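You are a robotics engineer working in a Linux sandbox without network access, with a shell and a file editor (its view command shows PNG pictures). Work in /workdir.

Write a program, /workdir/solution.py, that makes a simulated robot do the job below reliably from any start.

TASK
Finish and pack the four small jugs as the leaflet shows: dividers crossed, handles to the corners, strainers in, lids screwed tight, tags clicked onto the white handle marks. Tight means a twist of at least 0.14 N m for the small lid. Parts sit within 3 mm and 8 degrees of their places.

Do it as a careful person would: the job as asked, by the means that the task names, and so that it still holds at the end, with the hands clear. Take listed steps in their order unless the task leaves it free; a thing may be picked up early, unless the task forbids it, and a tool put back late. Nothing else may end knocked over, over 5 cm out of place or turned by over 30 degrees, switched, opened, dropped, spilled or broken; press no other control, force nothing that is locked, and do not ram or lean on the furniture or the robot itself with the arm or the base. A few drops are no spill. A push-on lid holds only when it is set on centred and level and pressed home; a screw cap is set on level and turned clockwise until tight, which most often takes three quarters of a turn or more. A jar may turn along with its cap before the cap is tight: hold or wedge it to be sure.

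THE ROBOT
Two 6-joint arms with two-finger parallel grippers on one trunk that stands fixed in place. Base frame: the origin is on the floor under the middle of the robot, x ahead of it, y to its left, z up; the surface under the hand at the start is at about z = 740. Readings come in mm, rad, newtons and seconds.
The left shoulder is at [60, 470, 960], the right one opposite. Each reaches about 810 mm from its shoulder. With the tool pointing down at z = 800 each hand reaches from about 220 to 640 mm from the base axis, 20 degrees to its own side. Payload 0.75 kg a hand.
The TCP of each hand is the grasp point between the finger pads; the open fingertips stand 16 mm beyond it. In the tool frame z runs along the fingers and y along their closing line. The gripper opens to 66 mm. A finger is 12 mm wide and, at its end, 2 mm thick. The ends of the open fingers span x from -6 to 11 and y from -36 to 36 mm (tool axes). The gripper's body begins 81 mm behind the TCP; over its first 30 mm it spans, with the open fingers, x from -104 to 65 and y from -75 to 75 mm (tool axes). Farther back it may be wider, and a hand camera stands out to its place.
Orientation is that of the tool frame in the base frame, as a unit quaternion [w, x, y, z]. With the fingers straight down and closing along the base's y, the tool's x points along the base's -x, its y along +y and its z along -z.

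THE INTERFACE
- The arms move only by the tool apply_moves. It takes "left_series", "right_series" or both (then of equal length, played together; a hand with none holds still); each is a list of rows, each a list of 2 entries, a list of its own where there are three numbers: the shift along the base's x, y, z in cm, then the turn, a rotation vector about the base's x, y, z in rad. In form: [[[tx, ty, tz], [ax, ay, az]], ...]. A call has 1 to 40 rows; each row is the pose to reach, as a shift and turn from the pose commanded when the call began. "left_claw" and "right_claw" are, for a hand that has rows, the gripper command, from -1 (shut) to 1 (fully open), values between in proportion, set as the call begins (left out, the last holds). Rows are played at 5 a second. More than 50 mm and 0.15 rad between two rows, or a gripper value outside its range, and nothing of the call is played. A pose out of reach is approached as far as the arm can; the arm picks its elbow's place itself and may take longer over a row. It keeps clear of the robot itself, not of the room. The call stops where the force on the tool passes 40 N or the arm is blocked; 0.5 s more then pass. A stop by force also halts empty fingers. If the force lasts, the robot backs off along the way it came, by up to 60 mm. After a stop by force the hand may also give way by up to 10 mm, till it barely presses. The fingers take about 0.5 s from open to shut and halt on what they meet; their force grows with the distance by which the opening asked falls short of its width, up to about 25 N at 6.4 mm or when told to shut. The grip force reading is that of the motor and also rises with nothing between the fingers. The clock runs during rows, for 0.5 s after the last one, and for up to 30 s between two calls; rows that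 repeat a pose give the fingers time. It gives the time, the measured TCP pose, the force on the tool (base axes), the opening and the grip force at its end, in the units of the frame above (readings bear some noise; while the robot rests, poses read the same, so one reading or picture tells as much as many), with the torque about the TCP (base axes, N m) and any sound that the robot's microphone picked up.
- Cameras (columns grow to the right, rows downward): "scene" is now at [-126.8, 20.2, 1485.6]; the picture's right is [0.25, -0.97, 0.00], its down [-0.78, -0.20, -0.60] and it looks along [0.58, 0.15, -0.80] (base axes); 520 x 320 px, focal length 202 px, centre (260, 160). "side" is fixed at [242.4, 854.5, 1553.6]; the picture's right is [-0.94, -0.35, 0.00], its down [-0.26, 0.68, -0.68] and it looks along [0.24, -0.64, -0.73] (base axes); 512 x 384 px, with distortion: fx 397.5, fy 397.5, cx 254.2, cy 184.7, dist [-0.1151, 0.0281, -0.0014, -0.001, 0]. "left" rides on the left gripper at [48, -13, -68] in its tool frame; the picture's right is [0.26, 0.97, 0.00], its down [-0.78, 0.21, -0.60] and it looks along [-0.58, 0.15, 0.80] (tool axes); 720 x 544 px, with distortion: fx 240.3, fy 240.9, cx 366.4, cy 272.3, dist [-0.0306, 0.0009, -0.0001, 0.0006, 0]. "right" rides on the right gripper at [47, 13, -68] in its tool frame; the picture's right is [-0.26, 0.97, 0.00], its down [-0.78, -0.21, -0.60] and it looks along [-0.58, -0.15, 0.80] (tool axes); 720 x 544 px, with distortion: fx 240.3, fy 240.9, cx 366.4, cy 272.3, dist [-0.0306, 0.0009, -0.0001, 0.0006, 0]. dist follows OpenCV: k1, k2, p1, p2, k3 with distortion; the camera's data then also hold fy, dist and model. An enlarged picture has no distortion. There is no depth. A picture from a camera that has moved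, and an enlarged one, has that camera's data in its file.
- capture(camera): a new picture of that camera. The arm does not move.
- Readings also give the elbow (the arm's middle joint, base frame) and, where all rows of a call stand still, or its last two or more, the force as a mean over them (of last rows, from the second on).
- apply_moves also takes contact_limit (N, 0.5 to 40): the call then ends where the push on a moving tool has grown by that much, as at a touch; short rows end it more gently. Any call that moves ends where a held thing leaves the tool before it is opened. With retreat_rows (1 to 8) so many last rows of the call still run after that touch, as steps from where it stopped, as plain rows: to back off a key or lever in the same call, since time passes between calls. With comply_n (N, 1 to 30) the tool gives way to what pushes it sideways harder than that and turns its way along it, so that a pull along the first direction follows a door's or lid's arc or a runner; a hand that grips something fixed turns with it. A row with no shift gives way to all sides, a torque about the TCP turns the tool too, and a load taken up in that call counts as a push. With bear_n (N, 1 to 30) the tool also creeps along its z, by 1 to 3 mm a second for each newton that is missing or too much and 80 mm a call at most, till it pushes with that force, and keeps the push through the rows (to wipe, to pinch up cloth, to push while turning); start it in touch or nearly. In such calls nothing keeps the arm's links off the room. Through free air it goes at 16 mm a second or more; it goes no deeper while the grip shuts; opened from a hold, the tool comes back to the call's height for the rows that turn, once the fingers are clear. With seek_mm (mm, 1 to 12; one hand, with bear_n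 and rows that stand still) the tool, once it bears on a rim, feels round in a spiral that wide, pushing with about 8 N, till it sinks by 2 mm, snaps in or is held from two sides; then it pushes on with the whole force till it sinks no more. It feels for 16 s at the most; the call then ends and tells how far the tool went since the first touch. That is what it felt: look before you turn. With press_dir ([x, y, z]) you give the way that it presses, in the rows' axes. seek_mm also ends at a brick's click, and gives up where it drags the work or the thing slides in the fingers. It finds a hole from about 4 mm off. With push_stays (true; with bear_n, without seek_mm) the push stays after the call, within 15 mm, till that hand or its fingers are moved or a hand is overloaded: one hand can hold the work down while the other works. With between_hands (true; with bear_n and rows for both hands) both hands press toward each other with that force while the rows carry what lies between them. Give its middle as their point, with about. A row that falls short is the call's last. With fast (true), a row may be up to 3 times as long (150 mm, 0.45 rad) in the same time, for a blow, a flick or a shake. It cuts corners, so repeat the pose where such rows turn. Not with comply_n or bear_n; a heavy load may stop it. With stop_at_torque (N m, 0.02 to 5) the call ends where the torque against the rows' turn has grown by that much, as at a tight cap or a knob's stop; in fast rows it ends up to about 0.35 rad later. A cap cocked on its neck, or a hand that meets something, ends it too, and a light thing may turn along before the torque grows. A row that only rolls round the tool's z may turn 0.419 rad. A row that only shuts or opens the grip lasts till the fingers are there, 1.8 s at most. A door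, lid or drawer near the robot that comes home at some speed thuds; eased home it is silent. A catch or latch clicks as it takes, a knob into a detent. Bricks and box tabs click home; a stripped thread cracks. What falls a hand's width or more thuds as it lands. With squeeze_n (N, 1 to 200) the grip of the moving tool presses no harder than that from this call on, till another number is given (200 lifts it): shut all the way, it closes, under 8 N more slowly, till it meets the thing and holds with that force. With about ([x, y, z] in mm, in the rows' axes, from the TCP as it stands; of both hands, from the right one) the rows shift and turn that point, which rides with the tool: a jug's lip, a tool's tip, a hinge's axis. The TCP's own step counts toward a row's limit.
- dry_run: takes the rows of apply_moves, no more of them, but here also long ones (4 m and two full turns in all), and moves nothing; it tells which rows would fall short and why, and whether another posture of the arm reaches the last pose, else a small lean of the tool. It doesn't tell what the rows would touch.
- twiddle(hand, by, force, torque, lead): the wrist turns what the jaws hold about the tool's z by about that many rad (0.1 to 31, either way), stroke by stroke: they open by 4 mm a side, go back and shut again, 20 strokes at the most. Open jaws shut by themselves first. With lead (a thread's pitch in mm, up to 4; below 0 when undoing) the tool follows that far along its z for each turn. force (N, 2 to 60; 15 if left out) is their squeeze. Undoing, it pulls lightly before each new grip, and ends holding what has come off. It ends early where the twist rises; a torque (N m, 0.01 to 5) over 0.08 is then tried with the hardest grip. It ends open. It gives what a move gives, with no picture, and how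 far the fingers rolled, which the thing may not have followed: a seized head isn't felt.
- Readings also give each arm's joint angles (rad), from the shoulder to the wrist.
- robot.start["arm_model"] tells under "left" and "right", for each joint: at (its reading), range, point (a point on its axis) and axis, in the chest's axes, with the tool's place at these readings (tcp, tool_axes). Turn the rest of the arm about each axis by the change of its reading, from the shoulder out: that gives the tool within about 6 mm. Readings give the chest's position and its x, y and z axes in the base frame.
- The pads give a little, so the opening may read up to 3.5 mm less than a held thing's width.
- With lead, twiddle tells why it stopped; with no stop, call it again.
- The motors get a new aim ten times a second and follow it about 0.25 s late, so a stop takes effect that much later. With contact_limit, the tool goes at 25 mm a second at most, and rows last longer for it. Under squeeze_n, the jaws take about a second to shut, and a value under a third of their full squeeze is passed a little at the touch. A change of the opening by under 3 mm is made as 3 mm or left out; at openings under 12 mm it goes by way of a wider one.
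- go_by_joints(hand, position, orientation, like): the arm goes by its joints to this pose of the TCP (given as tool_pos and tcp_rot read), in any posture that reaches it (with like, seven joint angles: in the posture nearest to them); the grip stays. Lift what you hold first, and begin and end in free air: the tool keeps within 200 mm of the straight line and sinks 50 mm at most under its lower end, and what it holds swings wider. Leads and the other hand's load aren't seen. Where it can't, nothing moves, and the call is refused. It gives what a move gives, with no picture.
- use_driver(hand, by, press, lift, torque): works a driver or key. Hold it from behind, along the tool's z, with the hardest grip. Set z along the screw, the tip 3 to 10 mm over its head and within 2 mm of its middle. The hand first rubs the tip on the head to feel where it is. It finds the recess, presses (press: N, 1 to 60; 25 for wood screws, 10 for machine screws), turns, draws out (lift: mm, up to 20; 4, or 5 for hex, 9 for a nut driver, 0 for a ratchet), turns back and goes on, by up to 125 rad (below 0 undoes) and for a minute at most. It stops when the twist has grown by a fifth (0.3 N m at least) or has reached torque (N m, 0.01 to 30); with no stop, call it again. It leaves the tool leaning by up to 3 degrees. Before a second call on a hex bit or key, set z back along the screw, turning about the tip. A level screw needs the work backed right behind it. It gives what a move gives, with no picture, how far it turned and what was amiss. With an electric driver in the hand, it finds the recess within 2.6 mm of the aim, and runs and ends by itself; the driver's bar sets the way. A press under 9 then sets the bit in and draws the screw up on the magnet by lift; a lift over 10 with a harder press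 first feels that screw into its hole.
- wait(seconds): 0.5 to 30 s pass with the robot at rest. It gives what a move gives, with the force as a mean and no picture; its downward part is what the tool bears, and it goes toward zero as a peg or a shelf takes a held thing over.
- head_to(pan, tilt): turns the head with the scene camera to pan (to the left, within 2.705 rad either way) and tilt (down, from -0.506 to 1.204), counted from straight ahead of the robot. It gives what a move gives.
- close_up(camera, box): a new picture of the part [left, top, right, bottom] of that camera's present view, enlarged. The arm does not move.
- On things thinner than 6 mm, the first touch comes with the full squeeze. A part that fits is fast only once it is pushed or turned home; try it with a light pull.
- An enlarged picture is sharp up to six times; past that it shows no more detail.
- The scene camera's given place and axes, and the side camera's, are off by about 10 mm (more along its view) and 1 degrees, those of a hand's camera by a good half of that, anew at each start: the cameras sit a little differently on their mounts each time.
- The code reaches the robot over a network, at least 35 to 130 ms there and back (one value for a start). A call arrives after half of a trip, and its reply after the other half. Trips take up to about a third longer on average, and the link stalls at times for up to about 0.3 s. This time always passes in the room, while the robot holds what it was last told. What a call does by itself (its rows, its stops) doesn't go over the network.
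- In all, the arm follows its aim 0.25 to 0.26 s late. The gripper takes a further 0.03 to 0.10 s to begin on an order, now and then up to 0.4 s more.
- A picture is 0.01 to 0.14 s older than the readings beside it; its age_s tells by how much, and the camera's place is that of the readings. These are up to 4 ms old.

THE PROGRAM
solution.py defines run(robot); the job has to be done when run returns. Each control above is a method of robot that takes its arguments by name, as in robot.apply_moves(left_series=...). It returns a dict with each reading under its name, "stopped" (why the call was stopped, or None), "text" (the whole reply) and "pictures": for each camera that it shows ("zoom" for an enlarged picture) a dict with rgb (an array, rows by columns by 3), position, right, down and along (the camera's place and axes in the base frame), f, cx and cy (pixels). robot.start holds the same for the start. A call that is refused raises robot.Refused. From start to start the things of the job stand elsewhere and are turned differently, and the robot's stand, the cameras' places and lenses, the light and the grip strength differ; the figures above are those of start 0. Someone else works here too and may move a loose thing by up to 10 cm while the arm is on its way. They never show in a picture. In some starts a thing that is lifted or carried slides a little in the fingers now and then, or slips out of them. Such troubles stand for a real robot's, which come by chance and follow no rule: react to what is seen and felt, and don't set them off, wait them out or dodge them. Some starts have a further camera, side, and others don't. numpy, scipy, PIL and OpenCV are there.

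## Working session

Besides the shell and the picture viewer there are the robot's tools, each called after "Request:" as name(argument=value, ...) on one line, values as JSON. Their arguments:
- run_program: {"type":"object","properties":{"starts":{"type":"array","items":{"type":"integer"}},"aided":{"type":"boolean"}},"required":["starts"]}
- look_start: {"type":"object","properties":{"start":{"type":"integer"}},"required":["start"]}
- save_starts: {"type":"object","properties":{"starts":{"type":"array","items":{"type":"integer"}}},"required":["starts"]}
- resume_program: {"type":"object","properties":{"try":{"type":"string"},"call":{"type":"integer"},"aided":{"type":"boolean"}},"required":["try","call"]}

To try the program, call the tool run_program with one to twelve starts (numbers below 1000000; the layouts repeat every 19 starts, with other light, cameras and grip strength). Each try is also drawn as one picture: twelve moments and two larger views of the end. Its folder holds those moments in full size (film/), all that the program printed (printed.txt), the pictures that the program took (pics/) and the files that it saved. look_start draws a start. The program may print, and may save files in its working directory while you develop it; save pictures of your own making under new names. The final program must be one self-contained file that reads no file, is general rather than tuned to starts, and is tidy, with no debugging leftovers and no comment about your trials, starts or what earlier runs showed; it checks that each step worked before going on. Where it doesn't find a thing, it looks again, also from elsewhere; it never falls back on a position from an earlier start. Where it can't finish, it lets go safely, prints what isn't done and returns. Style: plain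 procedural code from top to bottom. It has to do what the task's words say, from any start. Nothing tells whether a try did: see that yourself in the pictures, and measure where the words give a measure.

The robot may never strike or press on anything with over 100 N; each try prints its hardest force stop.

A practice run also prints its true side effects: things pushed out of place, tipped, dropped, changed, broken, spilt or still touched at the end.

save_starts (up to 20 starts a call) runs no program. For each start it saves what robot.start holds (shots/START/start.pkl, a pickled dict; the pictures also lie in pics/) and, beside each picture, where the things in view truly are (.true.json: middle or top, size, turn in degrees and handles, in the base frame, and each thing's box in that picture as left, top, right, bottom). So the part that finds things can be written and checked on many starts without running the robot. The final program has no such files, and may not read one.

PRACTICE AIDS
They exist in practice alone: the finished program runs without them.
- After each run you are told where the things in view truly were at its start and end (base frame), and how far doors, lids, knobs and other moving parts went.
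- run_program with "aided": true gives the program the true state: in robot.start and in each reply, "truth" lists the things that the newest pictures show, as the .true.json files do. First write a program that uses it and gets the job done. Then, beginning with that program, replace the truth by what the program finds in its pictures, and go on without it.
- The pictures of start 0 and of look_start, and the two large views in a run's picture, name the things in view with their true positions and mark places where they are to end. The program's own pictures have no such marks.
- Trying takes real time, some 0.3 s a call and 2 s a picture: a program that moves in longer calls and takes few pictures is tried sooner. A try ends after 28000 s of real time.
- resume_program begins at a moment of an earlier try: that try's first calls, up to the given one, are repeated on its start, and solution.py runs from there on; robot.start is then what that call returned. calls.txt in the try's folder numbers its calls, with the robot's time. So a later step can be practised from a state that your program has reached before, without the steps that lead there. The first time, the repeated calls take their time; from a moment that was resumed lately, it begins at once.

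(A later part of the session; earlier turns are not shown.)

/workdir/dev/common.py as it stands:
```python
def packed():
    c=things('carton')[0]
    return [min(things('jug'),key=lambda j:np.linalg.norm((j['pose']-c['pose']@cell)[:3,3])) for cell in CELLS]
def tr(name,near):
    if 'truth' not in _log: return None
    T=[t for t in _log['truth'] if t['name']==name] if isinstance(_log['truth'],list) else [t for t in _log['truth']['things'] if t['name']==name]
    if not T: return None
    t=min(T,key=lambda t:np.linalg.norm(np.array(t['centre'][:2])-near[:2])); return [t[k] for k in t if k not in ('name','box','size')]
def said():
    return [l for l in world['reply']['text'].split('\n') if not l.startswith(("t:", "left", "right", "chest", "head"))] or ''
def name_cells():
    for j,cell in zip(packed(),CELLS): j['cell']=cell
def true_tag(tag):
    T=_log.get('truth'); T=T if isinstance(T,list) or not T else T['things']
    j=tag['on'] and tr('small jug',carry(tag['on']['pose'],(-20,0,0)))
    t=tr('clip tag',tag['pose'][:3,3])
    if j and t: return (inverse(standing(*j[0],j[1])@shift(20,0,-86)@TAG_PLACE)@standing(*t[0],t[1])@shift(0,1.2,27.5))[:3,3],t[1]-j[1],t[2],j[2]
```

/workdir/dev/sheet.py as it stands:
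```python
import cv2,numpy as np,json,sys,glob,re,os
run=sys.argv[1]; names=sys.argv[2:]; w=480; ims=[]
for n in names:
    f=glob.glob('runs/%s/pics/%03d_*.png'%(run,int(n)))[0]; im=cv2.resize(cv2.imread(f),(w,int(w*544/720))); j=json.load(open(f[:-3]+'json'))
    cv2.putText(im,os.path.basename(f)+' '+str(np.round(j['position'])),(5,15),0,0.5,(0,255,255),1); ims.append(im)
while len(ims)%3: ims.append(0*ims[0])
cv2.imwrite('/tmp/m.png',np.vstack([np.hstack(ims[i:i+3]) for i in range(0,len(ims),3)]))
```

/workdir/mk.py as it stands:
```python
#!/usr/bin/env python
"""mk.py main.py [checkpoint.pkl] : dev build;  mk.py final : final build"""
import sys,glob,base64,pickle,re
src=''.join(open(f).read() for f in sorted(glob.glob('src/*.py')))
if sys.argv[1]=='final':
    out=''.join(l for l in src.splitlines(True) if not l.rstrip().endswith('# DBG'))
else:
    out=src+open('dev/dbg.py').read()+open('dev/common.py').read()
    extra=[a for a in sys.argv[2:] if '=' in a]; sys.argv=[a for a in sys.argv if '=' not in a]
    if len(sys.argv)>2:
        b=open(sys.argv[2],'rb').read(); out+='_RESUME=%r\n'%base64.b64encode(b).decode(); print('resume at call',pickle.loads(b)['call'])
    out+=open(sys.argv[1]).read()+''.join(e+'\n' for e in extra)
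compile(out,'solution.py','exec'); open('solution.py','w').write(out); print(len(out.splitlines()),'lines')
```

View /tmp/m.png

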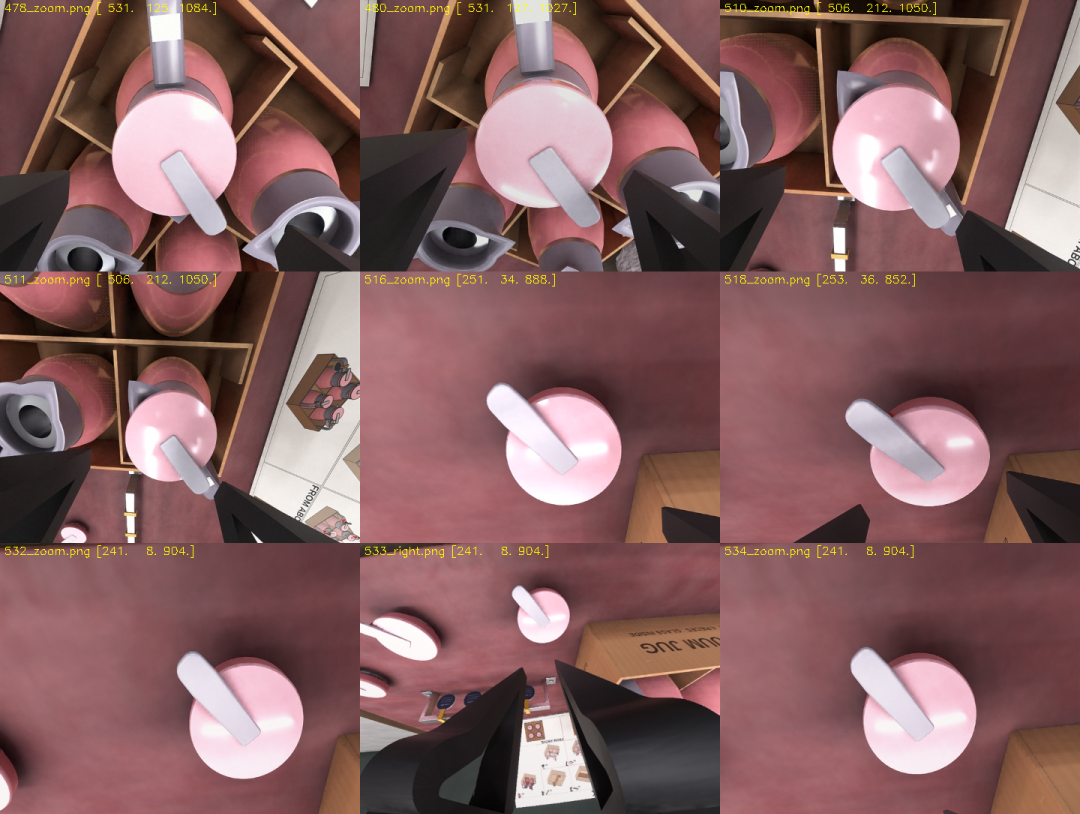

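Request:
run_program(starts=[97,98,99,100,101,102,103,104])

```text
start 97: the program ran to its end; ended at 1633 s after 1143 calls; force stops 0; side effects: none; picture: runs/080_start97/film.png
truly, at the start (base frame, mm): display carton middle [505.0, 190.0, 790.0], turned -92.0 degrees; card divider middle [526.0, -91.0, 785.0], turned -87.0 degrees; card divider middle [630.0, -89.0, 785.0], turned -91.0 degrees; small jug middle [359.0, 419.0, 826.0], turned 8.0 degrees; tea strainer middle [315.0, 152.0, 767.0], turned -55.0 degrees; small jug middle [355.0, 577.0, 826.0], turned 2.0 degrees; tea strainer middle [398.0, -61.0, 767.0], turned -93.0 degrees; small jug middle [577.0, 440.0, 826.0], turned -13.0 degrees; tea strainer middle [397.0, -140.0, 767.0], turned -92.0 degrees; small jug middle [595.0, 585.0, 826.0], turned -12.0 degrees; tea strainer middle [397.0, -211.0, 767.0], turned -90.0 degrees; small lid middle [311.0, 36.0, 756.0], turned 38.0 degrees; clip tag middle [460.0, -14.0, 780.0], turned -90.0 degrees; small lid middle [311.0, -52.0, 756.0], turned 32.0 degrees; clip tag middle [460.0, -68.0, 780.0], turned -90.0 degrees; small lid middle [312.0, -141.0, 756.0], turned 43.0 degrees
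truly, at the end (base frame, mm): display carton middle [472.0, 241.0, 790.0], turned -92.0 degrees; card divider middle [473.0, 241.0, 789.0], turned -93.0 degrees; card divider middle [472.0, 241.0, 789.0], turned -2.0 degrees; small jug middle [401.0, 176.0, 830.0], turned 40.0 degrees; small jug middle [537.0, 171.0, 830.0], turned 133.0 degrees; tea strainer middle [523.0, 185.0, 876.0], turned -66.0 degrees; small jug middle [543.0, 306.0, 830.0], turned -137.0 degrees; tea strainer middle [415.0, 188.0, 876.0], turned 41.0 degrees; small jug middle [408.0, 312.0, 830.0], turned -48.0 degrees; tea strainer middle [422.0, 298.0, 876.0], turned -109.0 degrees; small lid middle [528.0, 181.0, 920.0], turned 132.0 degrees; clip tag middle [387.0, 335.0, 889.0], turned -47.0 degrees; small lid middle [534.0, 297.0, 920.0], turned -136.0 degrees; clip tag middle [376.0, 155.0, 889.0], turned 39.0 degrees; small lid middle [411.0, 184.0, 920.0], turned 41.0 degrees; clip tag middle [566.0, 328.0, 889.0], turned -137.0 degrees

start 98: the program ran to its end; ended at 1764 s after 1203 calls; force stops 0; side effects: none; picture: runs/080_start98/film.png
truly, at the start (base frame, mm): display carton middle [460.0, 210.0, 790.0], turned -90.0 degrees; card divider middle [529.0, -101.0, 785.0], turned -90.0 degrees; card divider middle [613.0, -116.0, 785.0], turned -88.0 degrees; small jug middle [370.0, 423.0, 826.0], turned 26.0 degrees; tea strainer middle [396.0, 16.0, 767.0], turned -94.0 degrees; small jug middle [367.0, 585.0, 826.0], turned 28.0 degrees; tea strainer middle [397.0, -68.0, 767.0], turned -90.0 degrees; small jug middle [589.0, 409.0, 826.0], turned -14.0 degrees; tea strainer middle [407.0, -137.0, 767.0], turned -91.0 degrees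; small jug middle [594.0, 576.0, 826.0], turned -26.0 degrees; tea strainer middle [401.0, -197.0, 767.0], turned -91.0 degrees; small lid middle [311.0, 36.0, 756.0], turned 38.0 degrees; clip tag middle [460.0, -14.0, 780.0], turned -90.0 degrees; small lid middle [311.0, -52.0, 756.0], turned 32.0 degrees; clip tag middle [460.0, -68.0, 780.0], turned -90.0 degrees; small lid middle [312.0, -141.0, 756.0], turned 43.0 degrees
truly, at the end (base frame, mm): display carton middle [458.0, 217.0, 790.0], turned -91.0 degrees; card divider middle [457.0, 217.0, 789.0], turned -91.0 degrees; card divider middle [458.0, 218.0, 789.0], turned 0.0 degrees; small jug middle [526.0, 149.0, 830.0], turned 134.0 degrees; tea strainer middle [512.0, 164.0, 876.0], turned -140.0 degrees; small jug middle [528.0, 285.0, 830.0], turned -136.0 degrees; tea strainer middle [513.0, 271.0, 876.0], turned -136.0 degrees; small jug middle [389.0, 150.0, 830.0], turned 44.0 degrees; tea strainer middle [404.0, 165.0, 876.0], turned -46.0 degrees; small jug middle [391.0, 286.0, 830.0], turned -50.0 degrees; tea strainer middle [404.0, 271.0, 876.0], turned -80.0 degrees; small lid middle [519.0, 276.0, 920.0], turned -135.0 degrees; clip tag middle [366.0, 128.0, 889.0], turned 43.0 degrees; small lid middle [517.0, 158.0, 920.0], turned 134.0 degrees; clip tag middle [370.0, 310.0, 889.0], turned -49.0 degrees; small lid middle [398.0, 159.0, 920.0], turned 44.0 degrees

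start 99: the program ran to its end; ended at 1847 s after 1247 calls; force stops 0; side effects: none; picture: runs/080_start99/film.png
truly, at the start (base frame, mm): display carton middle [473.0, 220.0, 790.0], turned -90.0 degrees; card divider middle [525.0, -91.0, 785.0], turned -91.0 degrees; card divider middle [607.0, -93.0, 785.0], turned -94.0 degrees; small jug middle [338.0, 416.0, 826.0], turned -10.0 degrees; tea strainer middle [397.0, 20.0, 767.0], turned -90.0 degrees; small jug middle [336.0, 530.0, 826.0], turned 1.0 degrees; tea strainer middle [397.0, -55.0, 767.0], turned -86.0 degrees; small jug middle [528.0, 442.0, 826.0], turned -18.0 degrees; tea strainer middle [397.0, -141.0, 767.0], turned -95.0 degrees; small jug middle [554.0, 622.0, 826.0], turned 24.0 degrees; tea strainer middle [404.0, -220.0, 767.0], turned -76.0 degrees; small lid middle [311.0, 36.0, 756.0], turned 38.0 degrees; clip tag middle [460.0, -14.0, 780.0], turned -90.0 degrees; small lid middle [311.0, -52.0, 756.0], turned 32.0 degrees; clip tag middle [460.0, -68.0, 780.0], turned -90.0 degrees; small lid middle [312.0, -141.0, 756.0], turned 43.0 degrees
truly, at the end (base frame, mm): display carton middle [463.0, 232.0, 790.0], turned -90.0 degrees; card divider middle [463.0, 231.0, 789.0], turned -90.0 degrees; card divider middle [464.0, 232.0, 789.0], turned 0.0 degrees; small jug middle [396.0, 299.0, 830.0], turned -45.0 degrees; tea strainer middle [517.0, 180.0, 876.0], turned -169.0 degrees; small jug middle [531.0, 299.0, 830.0], turned -136.0 degrees; tea strainer middle [515.0, 283.0, 876.0], turned -136.0 degrees; small jug middle [531.0, 164.0, 830.0], turned 135.0 degrees; tea strainer middle [409.0, 180.0, 876.0], turned -148.0 degrees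; small jug middle [394.0, 165.0, 830.0], turned 44.0 degrees; tea strainer middle [412.0, 285.0, 876.0], turned -88.0 degrees; small lid middle [522.0, 290.0, 920.0], turned -136.0 degrees; clip tag middle [371.0, 143.0, 889.0], turned 43.0 degrees; small lid middle [522.0, 174.0, 920.0], turned 135.0 degrees; clip tag middle [374.0, 322.0, 889.0], turned -45.0 degrees; small lid middle [403.0, 174.0, 920.0], turned 44.0 degrees

start 100: the program ran to its end; ended at 1700 s after 1151 calls; force stops 0; side effects: none; picture: runs/080_start100/film.png
truly, at the start (base frame, mm): 
truly, at the end (base frame, mm): display carton middle [454.0, 215.0, 790.0], turned -90.0 degrees; card divider middle [454.0, 215.0, 789.0], turned -90.0 degrees; card divider middle [454.0, 215.0, 789.0], turned 0.0 degrees; small jug middle [386.0, 147.0, 830.0], turned 46.0 degrees; tea strainer middle [507.0, 163.0, 876.0], turned 113.0 degrees; small jug middle [523.0, 284.0, 830.0], turned -136.0 degrees; tea strainer middle [508.0, 271.0, 876.0], turned -161.0 degrees; small jug middle [387.0, 285.0, 830.0], turned -47.0 degrees; tea strainer middle [400.0, 162.0, 876.0], turned 43.0 degrees; small jug middle [521.0, 147.0, 830.0], turned 135.0 degrees; tea strainer middle [402.0, 269.0, 876.0], turned -87.0 degrees; small lid middle [514.0, 275.0, 920.0], turned -136.0 degrees; small lid middle [512.0, 157.0, 920.0], turned 135.0 degrees; clip tag middle [364.0, 124.0, 889.0], turned 44.0 degrees; small lid middle [395.0, 156.0, 920.0], turned 46.0 degrees; clip tag middle [544.0, 125.0, 889.0], turned 134.0 degrees

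start 101: the program ran to its end; ended at 1841 s after 1319 calls; force stops 0; side effects: none; picture: runs/080_start101/film.png
truly, at the start (base frame, mm): display carton middle [460.0, 210.0, 790.0], turned -90.0 degrees; card divider middle [519.0, -78.0, 785.0], turned -93.0 degrees; card divider middle [608.0, -102.0, 785.0], turned -86.0 degrees; small jug middle [354.0, 442.0, 826.0], turned -7.0 degrees; tea strainer middle [403.0, 16.0, 767.0], turned -90.0 degrees; small jug middle [352.0, 592.0, 826.0], turned 36.0 degrees; tea strainer middle [397.0, -57.0, 767.0], turned -90.0 degrees; small jug middle [548.0, 436.0, 826.0], turned 29.0 degrees; tea strainer middle [406.0, -129.0, 767.0], turned -66.0 degrees; small jug middle [599.0, 605.0, 826.0], turned 5.0 degrees; tea strainer middle [401.0, -216.0, 767.0], turned -104.0 degrees; small lid middle [311.0, 36.0, 756.0], turned 38.0 degrees; clip tag middle [460.0, -14.0, 780.0], turned -90.0 degrees; small lid middle [311.0, -52.0, 756.0], turned 32.0 degrees; clip tag middle [460.0, -68.0, 780.0], turned -90.0 degrees; small lid middle [312.0, -141.0, 756.0], turned 43.0 degrees
truly, at the end (base frame, mm): display carton middle [455.0, 217.0, 790.0], turned -90.0 degrees; card divider middle [457.0, 217.0, 789.0], turned -94.0 degrees; card divider middle [457.0, 218.0, 789.0], turned 0.0 degrees; small jug middle [386.0, 150.0, 830.0], turned 45.0 degrees; tea strainer middle [509.0, 164.0, 876.0], turned -150.0 degrees; small jug middle [524.0, 285.0, 830.0], turned -135.0 degrees; tea strainer middle [509.0, 271.0, 876.0], turned -131.0 degrees; small jug middle [522.0, 149.0, 830.0], turned 133.0 degrees; tea strainer middle [399.0, 165.0, 876.0], turned 39.0 degrees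; small jug middle [388.0, 287.0, 830.0], turned -47.0 degrees; tea strainer middle [403.0, 272.0, 876.0], turned -92.0 degrees; small lid middle [515.0, 276.0, 920.0], turned -135.0 degrees; clip tag middle [366.0, 310.0, 889.0], turned -46.0 degrees; small lid middle [513.0, 159.0, 920.0], turned 133.0 degrees; clip tag middle [364.0, 128.0, 889.0], turned 43.0 degrees; small lid middle [395.0, 160.0, 920.0], turned 45.0 degrees
Trouble: a tag does not go on the jug

start 102: the program ran to its end; ended at 1710 s after 1188 calls; force stops 0; side effects: none; picture: runs/080_start102/film.png
truly, at the start (base frame, mm): display carton middle [441.0, 216.0, 790.0], turned -92.0 degrees; card divider middle [533.0, -112.0, 785.0], turned -89.0 degrees; card divider middle [645.0, -121.0, 785.0], turned -91.0 degrees; small jug middle [386.0, 448.0, 826.0], turned 0.0 degrees; tea strainer middle [400.0, 5.0, 767.0], turned -100.0 degrees; small jug middle [361.0, 591.0, 826.0], turned 3.0 degrees; tea strainer middle [397.0, -57.0, 767.0], turned -90.0 degrees; small jug middle [561.0, 418.0, 826.0], turned 5.0 degrees; tea strainer middle [401.0, -146.0, 767.0], turned -81.0 degrees; small jug middle [523.0, 577.0, 826.0], turned 9.0 degrees; tea strainer middle [405.0, -227.0, 767.0], turned -77.0 degrees; small lid middle [311.0, 36.0, 756.0], turned 38.0 degrees; clip tag middle [460.0, -14.0, 780.0], turned -90.0 degrees; small lid middle [311.0, -52.0, 756.0], turned 32.0 degrees; clip tag middle [460.0, -68.0, 780.0], turned -90.0 degrees; small lid middle [312.0, -141.0, 756.0], turned 43.0 degrees
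truly, at the end (base frame, mm): display carton middle [436.0, 222.0, 790.0], turned -92.0 degrees; card divider middle [436.0, 223.0, 789.0], turned -92.0 degrees; card divider middle [436.0, 222.0, 789.0], turned -2.0 degrees; small jug middle [505.0, 288.0, 830.0], turned -137.0 degrees; tea strainer middle [488.0, 169.0, 876.0], turned 4.0 degrees; small jug middle [365.0, 157.0, 830.0], turned 43.0 degrees; tea strainer middle [489.0, 275.0, 876.0], turned -137.0 degrees; small jug middle [369.0, 293.0, 830.0], turned -47.0 degrees; tea strainer middle [380.0, 170.0, 876.0], turned 82.0 degrees; small jug middle [501.0, 153.0, 830.0], turned 133.0 degrees; tea strainer middle [382.0, 279.0, 876.0], turned -93.0 degrees; small lid middle [496.0, 280.0, 920.0], turned -136.0 degrees; clip tag middle [528.0, 310.0, 889.0], turned -136.0 degrees; small lid middle [492.0, 163.0, 920.0], turned 133.0 degrees; clip tag middle [348.0, 316.0, 889.0], turned -47.0 degrees; small lid middle [374.0, 166.0, 920.0], turned 43.0 degrees

start 103: the program ran to its end; ended at 1543 s after 1073 calls; force stops 0; side effects: none; picture: runs/080_start103/film.png
truly, at the start (base frame, mm): display carton middle [460.0, 210.0, 790.0], turned -90.0 degrees; card divider middle [523.0, -109.0, 785.0], turned -89.0 degrees; card divider middle [600.0, -90.0, 785.0], turned -90.0 degrees; small jug middle [354.0, 425.0, 826.0], turned 0.0 degrees; tea strainer middle [398.0, 13.0, 767.0], turned -86.0 degrees; small jug middle [353.0, 601.0, 826.0], turned 32.0 degrees; tea strainer middle [399.0, -70.0, 767.0], turned -83.0 degrees; small jug middle [557.0, 422.0, 826.0], turned 12.0 degrees; tea strainer middle [397.0, -134.0, 767.0], turned -90.0 degrees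; small jug middle [611.0, 566.0, 826.0], turned -22.0 degrees; tea strainer middle [407.0, -213.0, 767.0], turned -82.0 degrees; small lid middle [311.0, 36.0, 756.0], turned 38.0 degrees; clip tag middle [460.0, -14.0, 780.0], turned -90.0 degrees; small lid middle [311.0, -52.0, 756.0], turned 32.0 degrees; clip tag middle [460.0, -68.0, 780.0], turned -90.0 degrees; small lid middle [312.0, -141.0, 756.0], turned 43.0 degrees
truly, at the end (base frame, mm): display carton middle [456.0, 214.0, 790.0], turned -90.0 degrees; card divider middle [455.0, 215.0, 789.0], turned -89.0 degrees; card divider middle [455.0, 214.0, 789.0], turned 0.0 degrees; small jug middle [388.0, 146.0, 830.0], turned 46.0 degrees; tea strainer middle [510.0, 161.0, 876.0], turned -41.0 degrees; small jug middle [524.0, 282.0, 830.0], turned -136.0 degrees; tea strainer middle [509.0, 267.0, 876.0], turned 52.0 degrees; small jug middle [523.0, 147.0, 830.0], turned 135.0 degrees; tea strainer middle [403.0, 161.0, 876.0], turned -133.0 degrees; small jug middle [387.0, 283.0, 830.0], turned -48.0 degrees; tea strainer middle [401.0, 267.0, 876.0], turned 22.0 degrees; small lid middle [515.0, 273.0, 920.0], turned -135.0 degrees; small lid middle [514.0, 156.0, 920.0], turned 135.0 degrees; clip tag middle [366.0, 307.0, 889.0], turned -49.0 degrees; small lid middle [397.0, 155.0, 920.0], turned 47.0 degrees; clip tag middle [547.0, 304.0, 889.0], turned -134.0 degrees

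start 104: the program ran to its end; ended at 1620 s after 1101 calls; force stops 0; side effects: none; picture: runs/080_start104/film.png
truly, at the start (base frame, mm): display carton middle [459.0, 212.0, 790.0], turned -91.0 degrees; card divider middle [522.0, -109.0, 785.0], turned -88.0 degrees; card divider middle [633.0, -56.0, 785.0], turned -85.0 degrees; small jug middle [349.0, 410.0, 826.0], turned 2.0 degrees; tea strainer middle [398.0, 6.0, 767.0], turned -82.0 degrees; small jug middle [366.0, 543.0, 826.0], turned -18.0 degrees; tea strainer middle [404.0, -70.0, 767.0], turned -84.0 degrees; small jug middle [583.0, 444.0, 826.0], turned 5.0 degrees; tea strainer middle [403.0, -144.0, 767.0], turned -90.0 degrees; small jug middle [620.0, 605.0, 826.0], turned 7.0 degrees; tea strainer middle [410.0, -261.0, 767.0], turned -51.0 degrees; small lid middle [311.0, 36.0, 756.0], turned 38.0 degrees; clip tag middle [460.0, -14.0, 780.0], turned -90.0 degrees; small lid middle [311.0, -52.0, 756.0], turned 32.0 degrees; clip tag middle [460.0, -68.0, 780.0], turned -90.0 degrees; small lid middle [312.0, -141.0, 756.0], turned 43.0 degrees
truly, at the end (base frame, mm): display carton middle [448.0, 229.0, 790.0], turned -91.0 degrees; card divider middle [449.0, 231.0, 789.0], turned -91.0 degrees; card divider middle [449.0, 231.0, 789.0], turned 2.0 degrees; small jug middle [519.0, 297.0, 830.0], turned -136.0 degrees; tea strainer middle [495.0, 187.0, 876.0], turned -24.0 degrees; small jug middle [509.0, 173.0, 830.0], turned 133.0 degrees; tea strainer middle [503.0, 282.0, 876.0], turned -133.0 degrees; small jug middle [381.0, 163.0, 830.0], turned 43.0 degrees; tea strainer middle [397.0, 178.0, 876.0], turned 12.0 degrees; small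 jug middle [383.0, 300.0, 830.0], turned -48.0 degrees; tea strainer middle [396.0, 284.0, 876.0], turned 50.0 degrees; small lid middle [509.0, 288.0, 920.0], turned -136.0 degrees; clip tag middle [459.0, -13.0, 780.0], turned -90.0 degrees; small lid middle [500.0, 182.0, 920.0], turned 134.0 degrees; clip tag middle [460.0, -32.0, 780.0], turned 89.0 degrees; small lid middle [390.0, 172.0, 920.0], turned 43.0 degrees
Trouble: the left arm was stopped: stopped in row 6 (left hand): the held thing left the tool; the commanded pose is now the measured one
Trouble: the left hand could not take a tag
Trouble: the left arm was stopped: it fell short
Trouble: the left arm was stopped: it fell short
Trouble: a jug is not where it was put
Stopped: four tries have failed. Not done: tag 1, tag 2, tag 3, tag 4, last look at jug 1, last look at jug 2, last look at jug 3, last look at jug 4.
```

```bash
cd /workdir; cmp solution.py /tmp/final_c.py && echo same; grep -n wait runs/080_start104/calls.txt | tr '\n' ';'; echo; tail -1 runs/080_start104/calls.txt; ls runs/080_start104/pics | grep png | sort -n | tail -50 | tr '\n' ' ' | sed 's/_zoom.png/z/g; s/.png//g'; echo; grep -n wait runs/080_start101/calls.txt | tr '\n' ';'
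```

```text
same
312:312 495.3 s wait;315:315 500.2 s wait;974:974 1447.6 s wait;976:976 1450.0 s wait;1060:1060 1569.3 s wait;1062:1062 1573.3 s wait;1064:1064 1576.2 s wait;1071:1071 1581.9 s wait;1100:1100 1619.1 s wait;
1101 1620.2 s apply_moves
903_left 913_left 914z 917z 919z 926z 937z 940z 942z 949z 950_left 968z 970z 999z 1000z 1001z 1002z 1004z 1006_left 1014z 1020z 1021z 1023z 1025z 1026_left 1027z 1029z 1030_left 1031z 1039z 1041z 1051z 1052z 1056z 1057z 1071z 1074z 1076z 1084z 1085z 1091z 1092z 1127z 1128z 1129z 1130z 1134z 1135z 1140z 1141z 
943:943 1362.6 s wait;945:945 1365.9 s wait;1315:1315 1834.8 s wait;1318:1318 1840.0 s wait;
```

View /workdir/runs/080_start104/film.png

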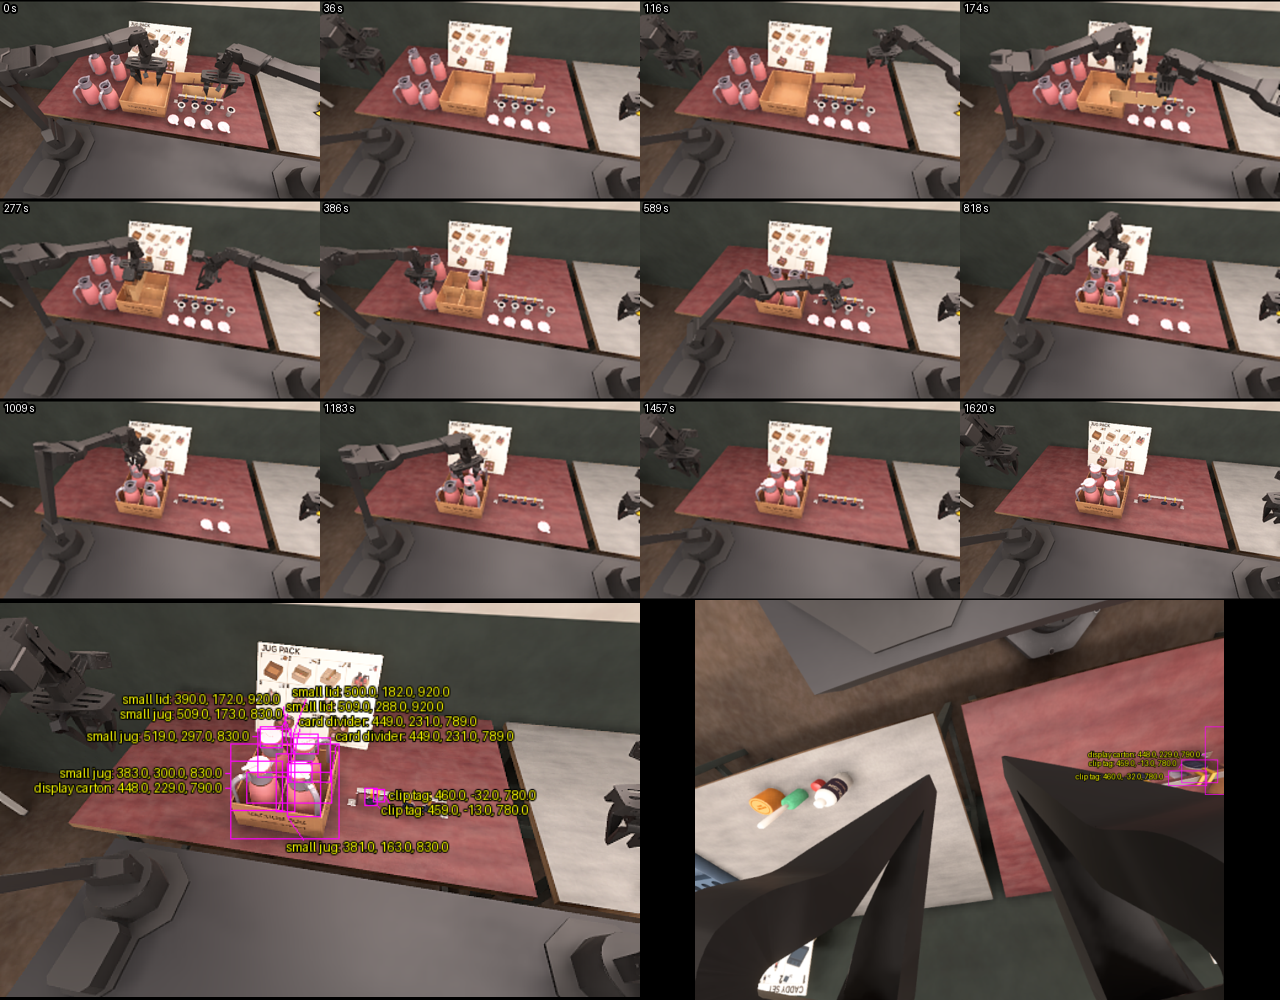

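```bash
cd /workdir; python dev/sheet.py 080_start104 1021 1023 1025 1026 1027 1029 1030 1031 1039 1041 1051 1052 1056 1057 1071; python -c "
import cv2;a=cv2.imread('/tmp/m.png');cv2.imwrite('/tmp/m1.png',cv2.resize(a,None,fx=.75,fy=.75,interpolation=cv2.INTER_AREA))"; python dev/sheet.py 080_start104 1074 1076 1084 1085 1091 1092 1127 1128 1129 1130 1134 1135 1140 1141; python -c "
import cv2;a=cv2.imread('/tmp/m.png');cv2.imwrite('/tmp/m.png',cv2.resize(a,None,fx=.75,fy=.75,interpolation=cv2.INTER_AREA))"; sed -n '955,1101p' runs/080_start104/calls.txt | awk '{printf "%s:%s:%s ", $1,$2,substr($4,1,1)}'
```

```text
955:1423.9:a 956:1424.0:c 957:1425.5:a 958:1426.7:a 959:1427.7:a 960:1429.3:a 961:1432.3:a 962:1432.4:c 963:1432.7:c 964:1441.0:a 965:1441.1:c 966:1442.6:a 967:1442.7:c 968:1443.3:c 969:1443.4:c 970:1445.2:a 971:1445.3:c 972:1445.8:c 973:1446.0:c 974:1447.6:w 975:1448.9:a 976:1450.0:w 977:1451.0:a 978:1456.8:a 979:1461.7:a 980:1461.8:c 981:1463.3:a 982:1463.4:c 983:1464.8:a 984:1465.8:a 985:1467.2:a 986:1468.5:a 987:1469.5:a 988:1471.5:a 989:1473.7:a 990:1479.5:a 991:1481.0:a 992:1481.1:c 993:1481.3:c 994:1482.8:a 995:1484.2:a 996:1486.0:a 997:1486.2:c 998:1486.4:c 999:1488.0:a 1000:1489.0:a 1001:1490.0:a 1002:1491.4:a 1003:1492.4:a 1004:1493.5:a 1005:1494.7:a 1006:1495.7:a 1007:1497.1:a 1008:1498.1:a 1009:1499.5:a 1010:1502.0:a 1011:1504.2:a 1012:1504.3:c 1013:1508.9:a 1014:1514.7:a 1015:1514.8:c 1016:1516.5:a 1017:1516.5:c 1018:1518.0:a 1019:1519.0:a 1020:1520.2:a 1021:1521.2:a 1022:1523.2:a 1023:1525.4:a 1024:1531.6:a 1025:1531.7:c 1026:1531.9:c 1027:1534.2:a 1028:1535.6:a 1029:1536.8:a 1030:1537.8:a 1031:1537.9:c 1032:1538.2:c 1033:1539.9:a 1034:1541.0:a 1035:1542.0:a 1036:1543.0:a 1037:1544.0:a 1038:1545.1:a 1039:1546.1:a 1040:1547.1:a 1041:1548.2:a 1042:1549.6:a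 1043:1551.1:a 1044:1552.3:a 1045:1553.4:a 1046:1554.4:a 1047:1555.4:a 1048:1556.6:a 1049:1557.6:a 1050:1558.6:a 1051:1560.0:a 1052:1561.0:a 1053:1562.1:a 1054:1563.1:a 1055:1564.1:a 1056:1565.1:a 1057:1566.1:a 1058:1567.1:a 1059:1568.2:a 1060:1569.3:w 1061:1572.1:a 1062:1573.3:w 1063:1575.1:a 1064:1576.2:w 1065:1577.2:a 1066:1578.8:a 1067:1578.9:c 1068:1579.1:c 1069:1579.8:c 1070:1580.2:c 1071:1581.9:w 1072:1582.9:a 1073:1585.9:a 1074:1586.0:c 1075:1586.2:c 1076:1587.5:a 1077:1588.9:a 1078:1590.3:a 1079:1591.4:a 1080:1591.5:c 1081:1591.7:c 1082:1593.0:a 1083:1594.0:a 1084:1595.0:a 1085:1596.1:a 1086:1597.1:a 1087:1598.1:a 1088:1599.5:a 1089:1600.5:a 1090:1601.6:a 1091:1602.6:a 1092:1603.6:a 1093:1604.8:a 1094:1605.9:a 1095:1607.3:a 1096:1608.7:a 1097:1610.3:a 1098:1612.5:a 1099:1618.0:a 1100:1619.1:w 1101:1620.2:a 
```

View /tmp/m1.png

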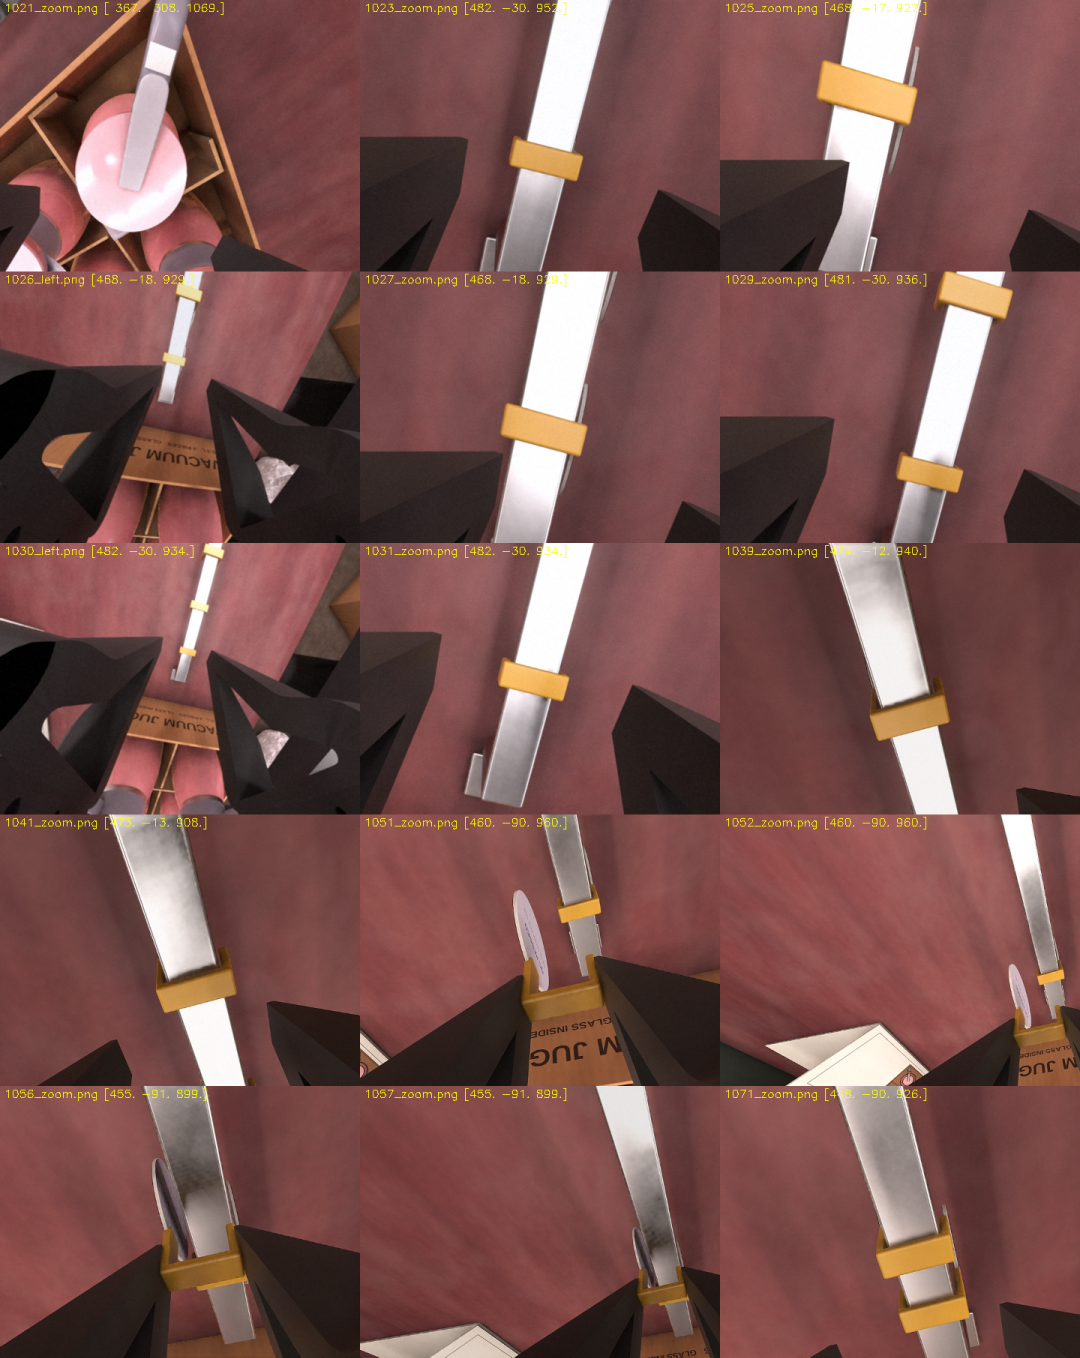

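View /tmp/m.png

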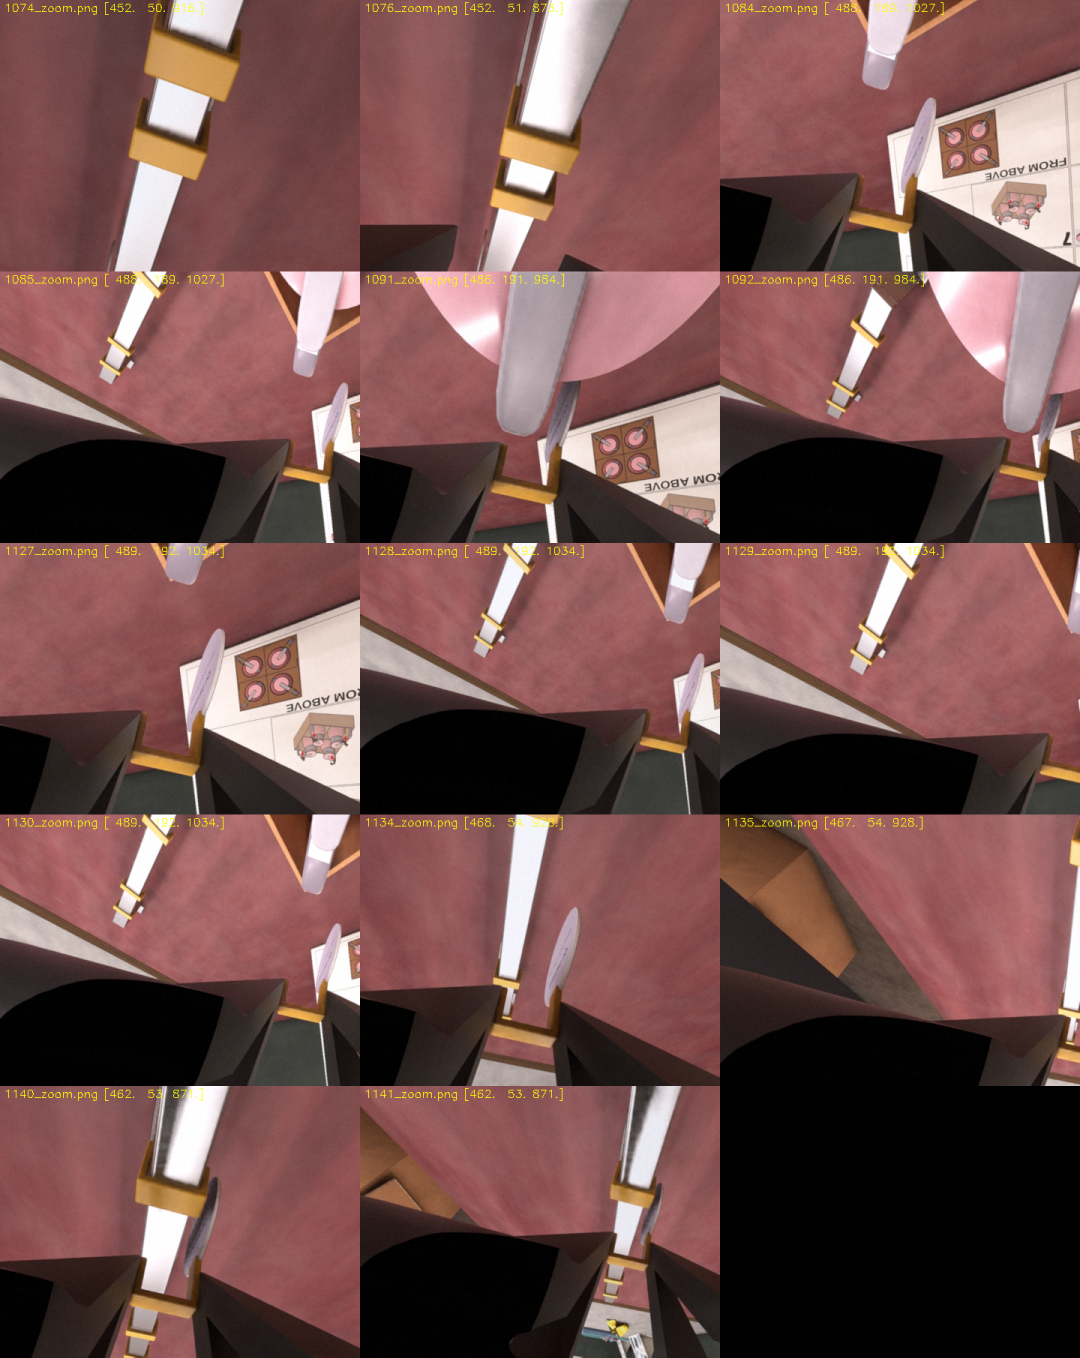

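```bash
cd /workdir; cat dev/full.py | head -40; python mk.py dev/full.py '_LAST=20'
```

```text
import traceback as _tb
def report():
    """true state, where the aid gives it"""
    T=_log.get('truth')
    if T: trace('TRUTH',*[(t['name'][-5:],t['centre'],t['yaw'],t['tilt']) for t in (T if isinstance(T,list) else T['things'])])
def run(robot):
    d=begin(robot); world.setdefault('lost',[]); to_do=steps(); first=world.get('step',_FIRST if d else 0)
    if d and 'step' not in world and first>=9:
        name_cells()
    for t in world['things']: t.setdefault('from',t['pose']); t.setdefault('askew',0.0)
    for j in things('jug'):
        if 'cell' in j: j['cell']=min(CELLS,key=lambda c:np.abs(c-j['cell']).sum())
    try:
        for k,(name,*step) in enumerate(to_do):
            if k<first or k in _SKIP: continue
            if k>=_LAST: break
            trace('STEP',k,name,'real %d'%(_time.time()-_log['t0']),'cpu %d'%_time.process_time(),'MB %d'%(__import__('resource').getrusage(0).ru_maxrss/1024))
            attempt(*step); world['step']=k+1; checkpoint('s%02d'%(k+1))
        print('done',int(world['reply']['t']))
    except (Trouble,robot.Refused) as t:
        print('STOPPED at',k,name,t); trace('STOPPED',_tb.format_exc())
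    except Exception:
        print('CRASH at',k,name,_tb.format_exc()[-600:]); trace('CRASH',_tb.format_exc()); return
    leave(); trace('END','real %d'%(_time.time()-_log['t0']),'cpu %d'%_time.process_time(),'MB %d'%(__import__('resource').getrusage(0).ru_maxrss/1024))
import os as _os
_FIRST,_LAST,_SKIP=13,99,()
2536 lines
```

Request:
run_program(starts=[104,101])

```text
start 104: the program ran to its end; ended at 1794 s after 1225 calls; force stops 0; side effects: none; picture: runs/081_start104/film.png
truly, at the start (base frame, mm): display carton middle [459.0, 212.0, 790.0], turned -91.0 degrees; card divider middle [522.0, -109.0, 785.0], turned -88.0 degrees; card divider middle [633.0, -56.0, 785.0], turned -85.0 degrees; small jug middle [349.0, 410.0, 826.0], turned 2.0 degrees; tea strainer middle [398.0, 6.0, 767.0], turned -82.0 degrees; small jug middle [366.0, 543.0, 826.0], turned -18.0 degrees; tea strainer middle [404.0, -70.0, 767.0], turned -84.0 degrees; small jug middle [583.0, 444.0, 826.0], turned 5.0 degrees; tea strainer middle [403.0, -144.0, 767.0], turned -90.0 degrees; small jug middle [620.0, 605.0, 826.0], turned 7.0 degrees; tea strainer middle [410.0, -261.0, 767.0], turned -51.0 degrees; small lid middle [311.0, 36.0, 756.0], turned 38.0 degrees; clip tag middle [460.0, -14.0, 780.0], turned -90.0 degrees; small lid middle [311.0, -52.0, 756.0], turned 32.0 degrees; clip tag middle [460.0, -68.0, 780.0], turned -90.0 degrees; small lid middle [312.0, -141.0, 756.0], turned 43.0 degrees
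truly, at the end (base frame, mm): display carton middle [446.0, 228.0, 790.0], turned -91.0 degrees; card divider middle [444.0, 228.0, 789.0], turned -89.0 degrees; card divider middle [445.0, 229.0, 789.0], turned -2.0 degrees; small jug middle [515.0, 295.0, 830.0], turned -137.0 degrees; tea strainer middle [498.0, 174.0, 876.0], turned -39.0 degrees; small jug middle [513.0, 159.0, 830.0], turned 133.0 degrees; tea strainer middle [500.0, 282.0, 876.0], turned -131.0 degrees; small jug middle [376.0, 161.0, 830.0], turned 44.0 degrees; tea strainer middle [391.0, 175.0, 876.0], turned 14.0 degrees; small jug middle [383.0, 298.0, 830.0], turned -50.0 degrees; tea strainer middle [397.0, 283.0, 876.0], turned 48.0 degrees; small lid middle [505.0, 287.0, 920.0], turned -136.0 degrees; clip tag middle [363.0, 322.0, 889.0], turned -51.0 degrees; small lid middle [504.0, 169.0, 920.0], turned 134.0 degrees; clip tag middle [354.0, 139.0, 889.0], turned 43.0 degrees; small lid middle [386.0, 170.0, 920.0], turned 45.0 degrees
Trouble: a jug does not stay on its place
done 1785

start 101: the program ran to its end; ended at 1531 s after 1044 calls; force stops 0; side effects: none; picture: runs/081_start101/film.png
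truly, at the start (base frame, mm): display carton middle [460.0, 210.0, 790.0], turned -90.0 degrees; card divider middle [519.0, -78.0, 785.0], turned -93.0 degrees; card divider middle [608.0, -102.0, 785.0], turned -86.0 degrees; small jug middle [354.0, 442.0, 826.0], turned -7.0 degrees; tea strainer middle [403.0, 16.0, 767.0], turned -90.0 degrees; small jug middle [352.0, 592.0, 826.0], turned 36.0 degrees; tea strainer middle [397.0, -57.0, 767.0], turned -90.0 degrees; small jug middle [548.0, 436.0, 826.0], turned 29.0 degrees; tea strainer middle [406.0, -129.0, 767.0], turned -66.0 degrees; small jug middle [599.0, 605.0, 826.0], turned 5.0 degrees; tea strainer middle [401.0, -216.0, 767.0], turned -104.0 degrees; small lid middle [311.0, 36.0, 756.0], turned 38.0 degrees; clip tag middle [460.0, -14.0, 780.0], turned -90.0 degrees; small lid middle [311.0, -52.0, 756.0], turned 32.0 degrees; clip tag middle [460.0, -68.0, 780.0], turned -90.0 degrees; small lid middle [312.0, -141.0, 756.0], turned 43.0 degrees
truly, at the end (base frame, mm): display carton middle [456.0, 216.0, 790.0], turned -90.0 degrees; card divider middle [455.0, 216.0, 789.0], turned -90.0 degrees; card divider middle [455.0, 216.0, 789.0], turned 0.0 degrees; small jug middle [387.0, 149.0, 830.0], turned 45.0 degrees; tea strainer middle [510.0, 164.0, 876.0], turned -134.0 degrees; small jug middle [524.0, 283.0, 830.0], turned -136.0 degrees; tea strainer middle [508.0, 269.0, 876.0], turned -136.0 degrees; small jug middle [524.0, 148.0, 830.0], turned 135.0 degrees; tea strainer middle [401.0, 163.0, 876.0], turned -141.0 degrees; small jug middle [389.0, 284.0, 830.0], turned -49.0 degrees; tea strainer middle [402.0, 269.0, 876.0], turned -94.0 degrees; small lid middle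 [514.0, 274.0, 920.0], turned -136.0 degrees; clip tag middle [365.0, 126.0, 889.0], turned 45.0 degrees; small lid middle [515.0, 157.0, 920.0], turned 135.0 degrees; clip tag middle [368.0, 308.0, 889.0], turned -49.0 degrees; small lid middle [396.0, 158.0, 920.0], turned 45.0 degrees
done 1522
```

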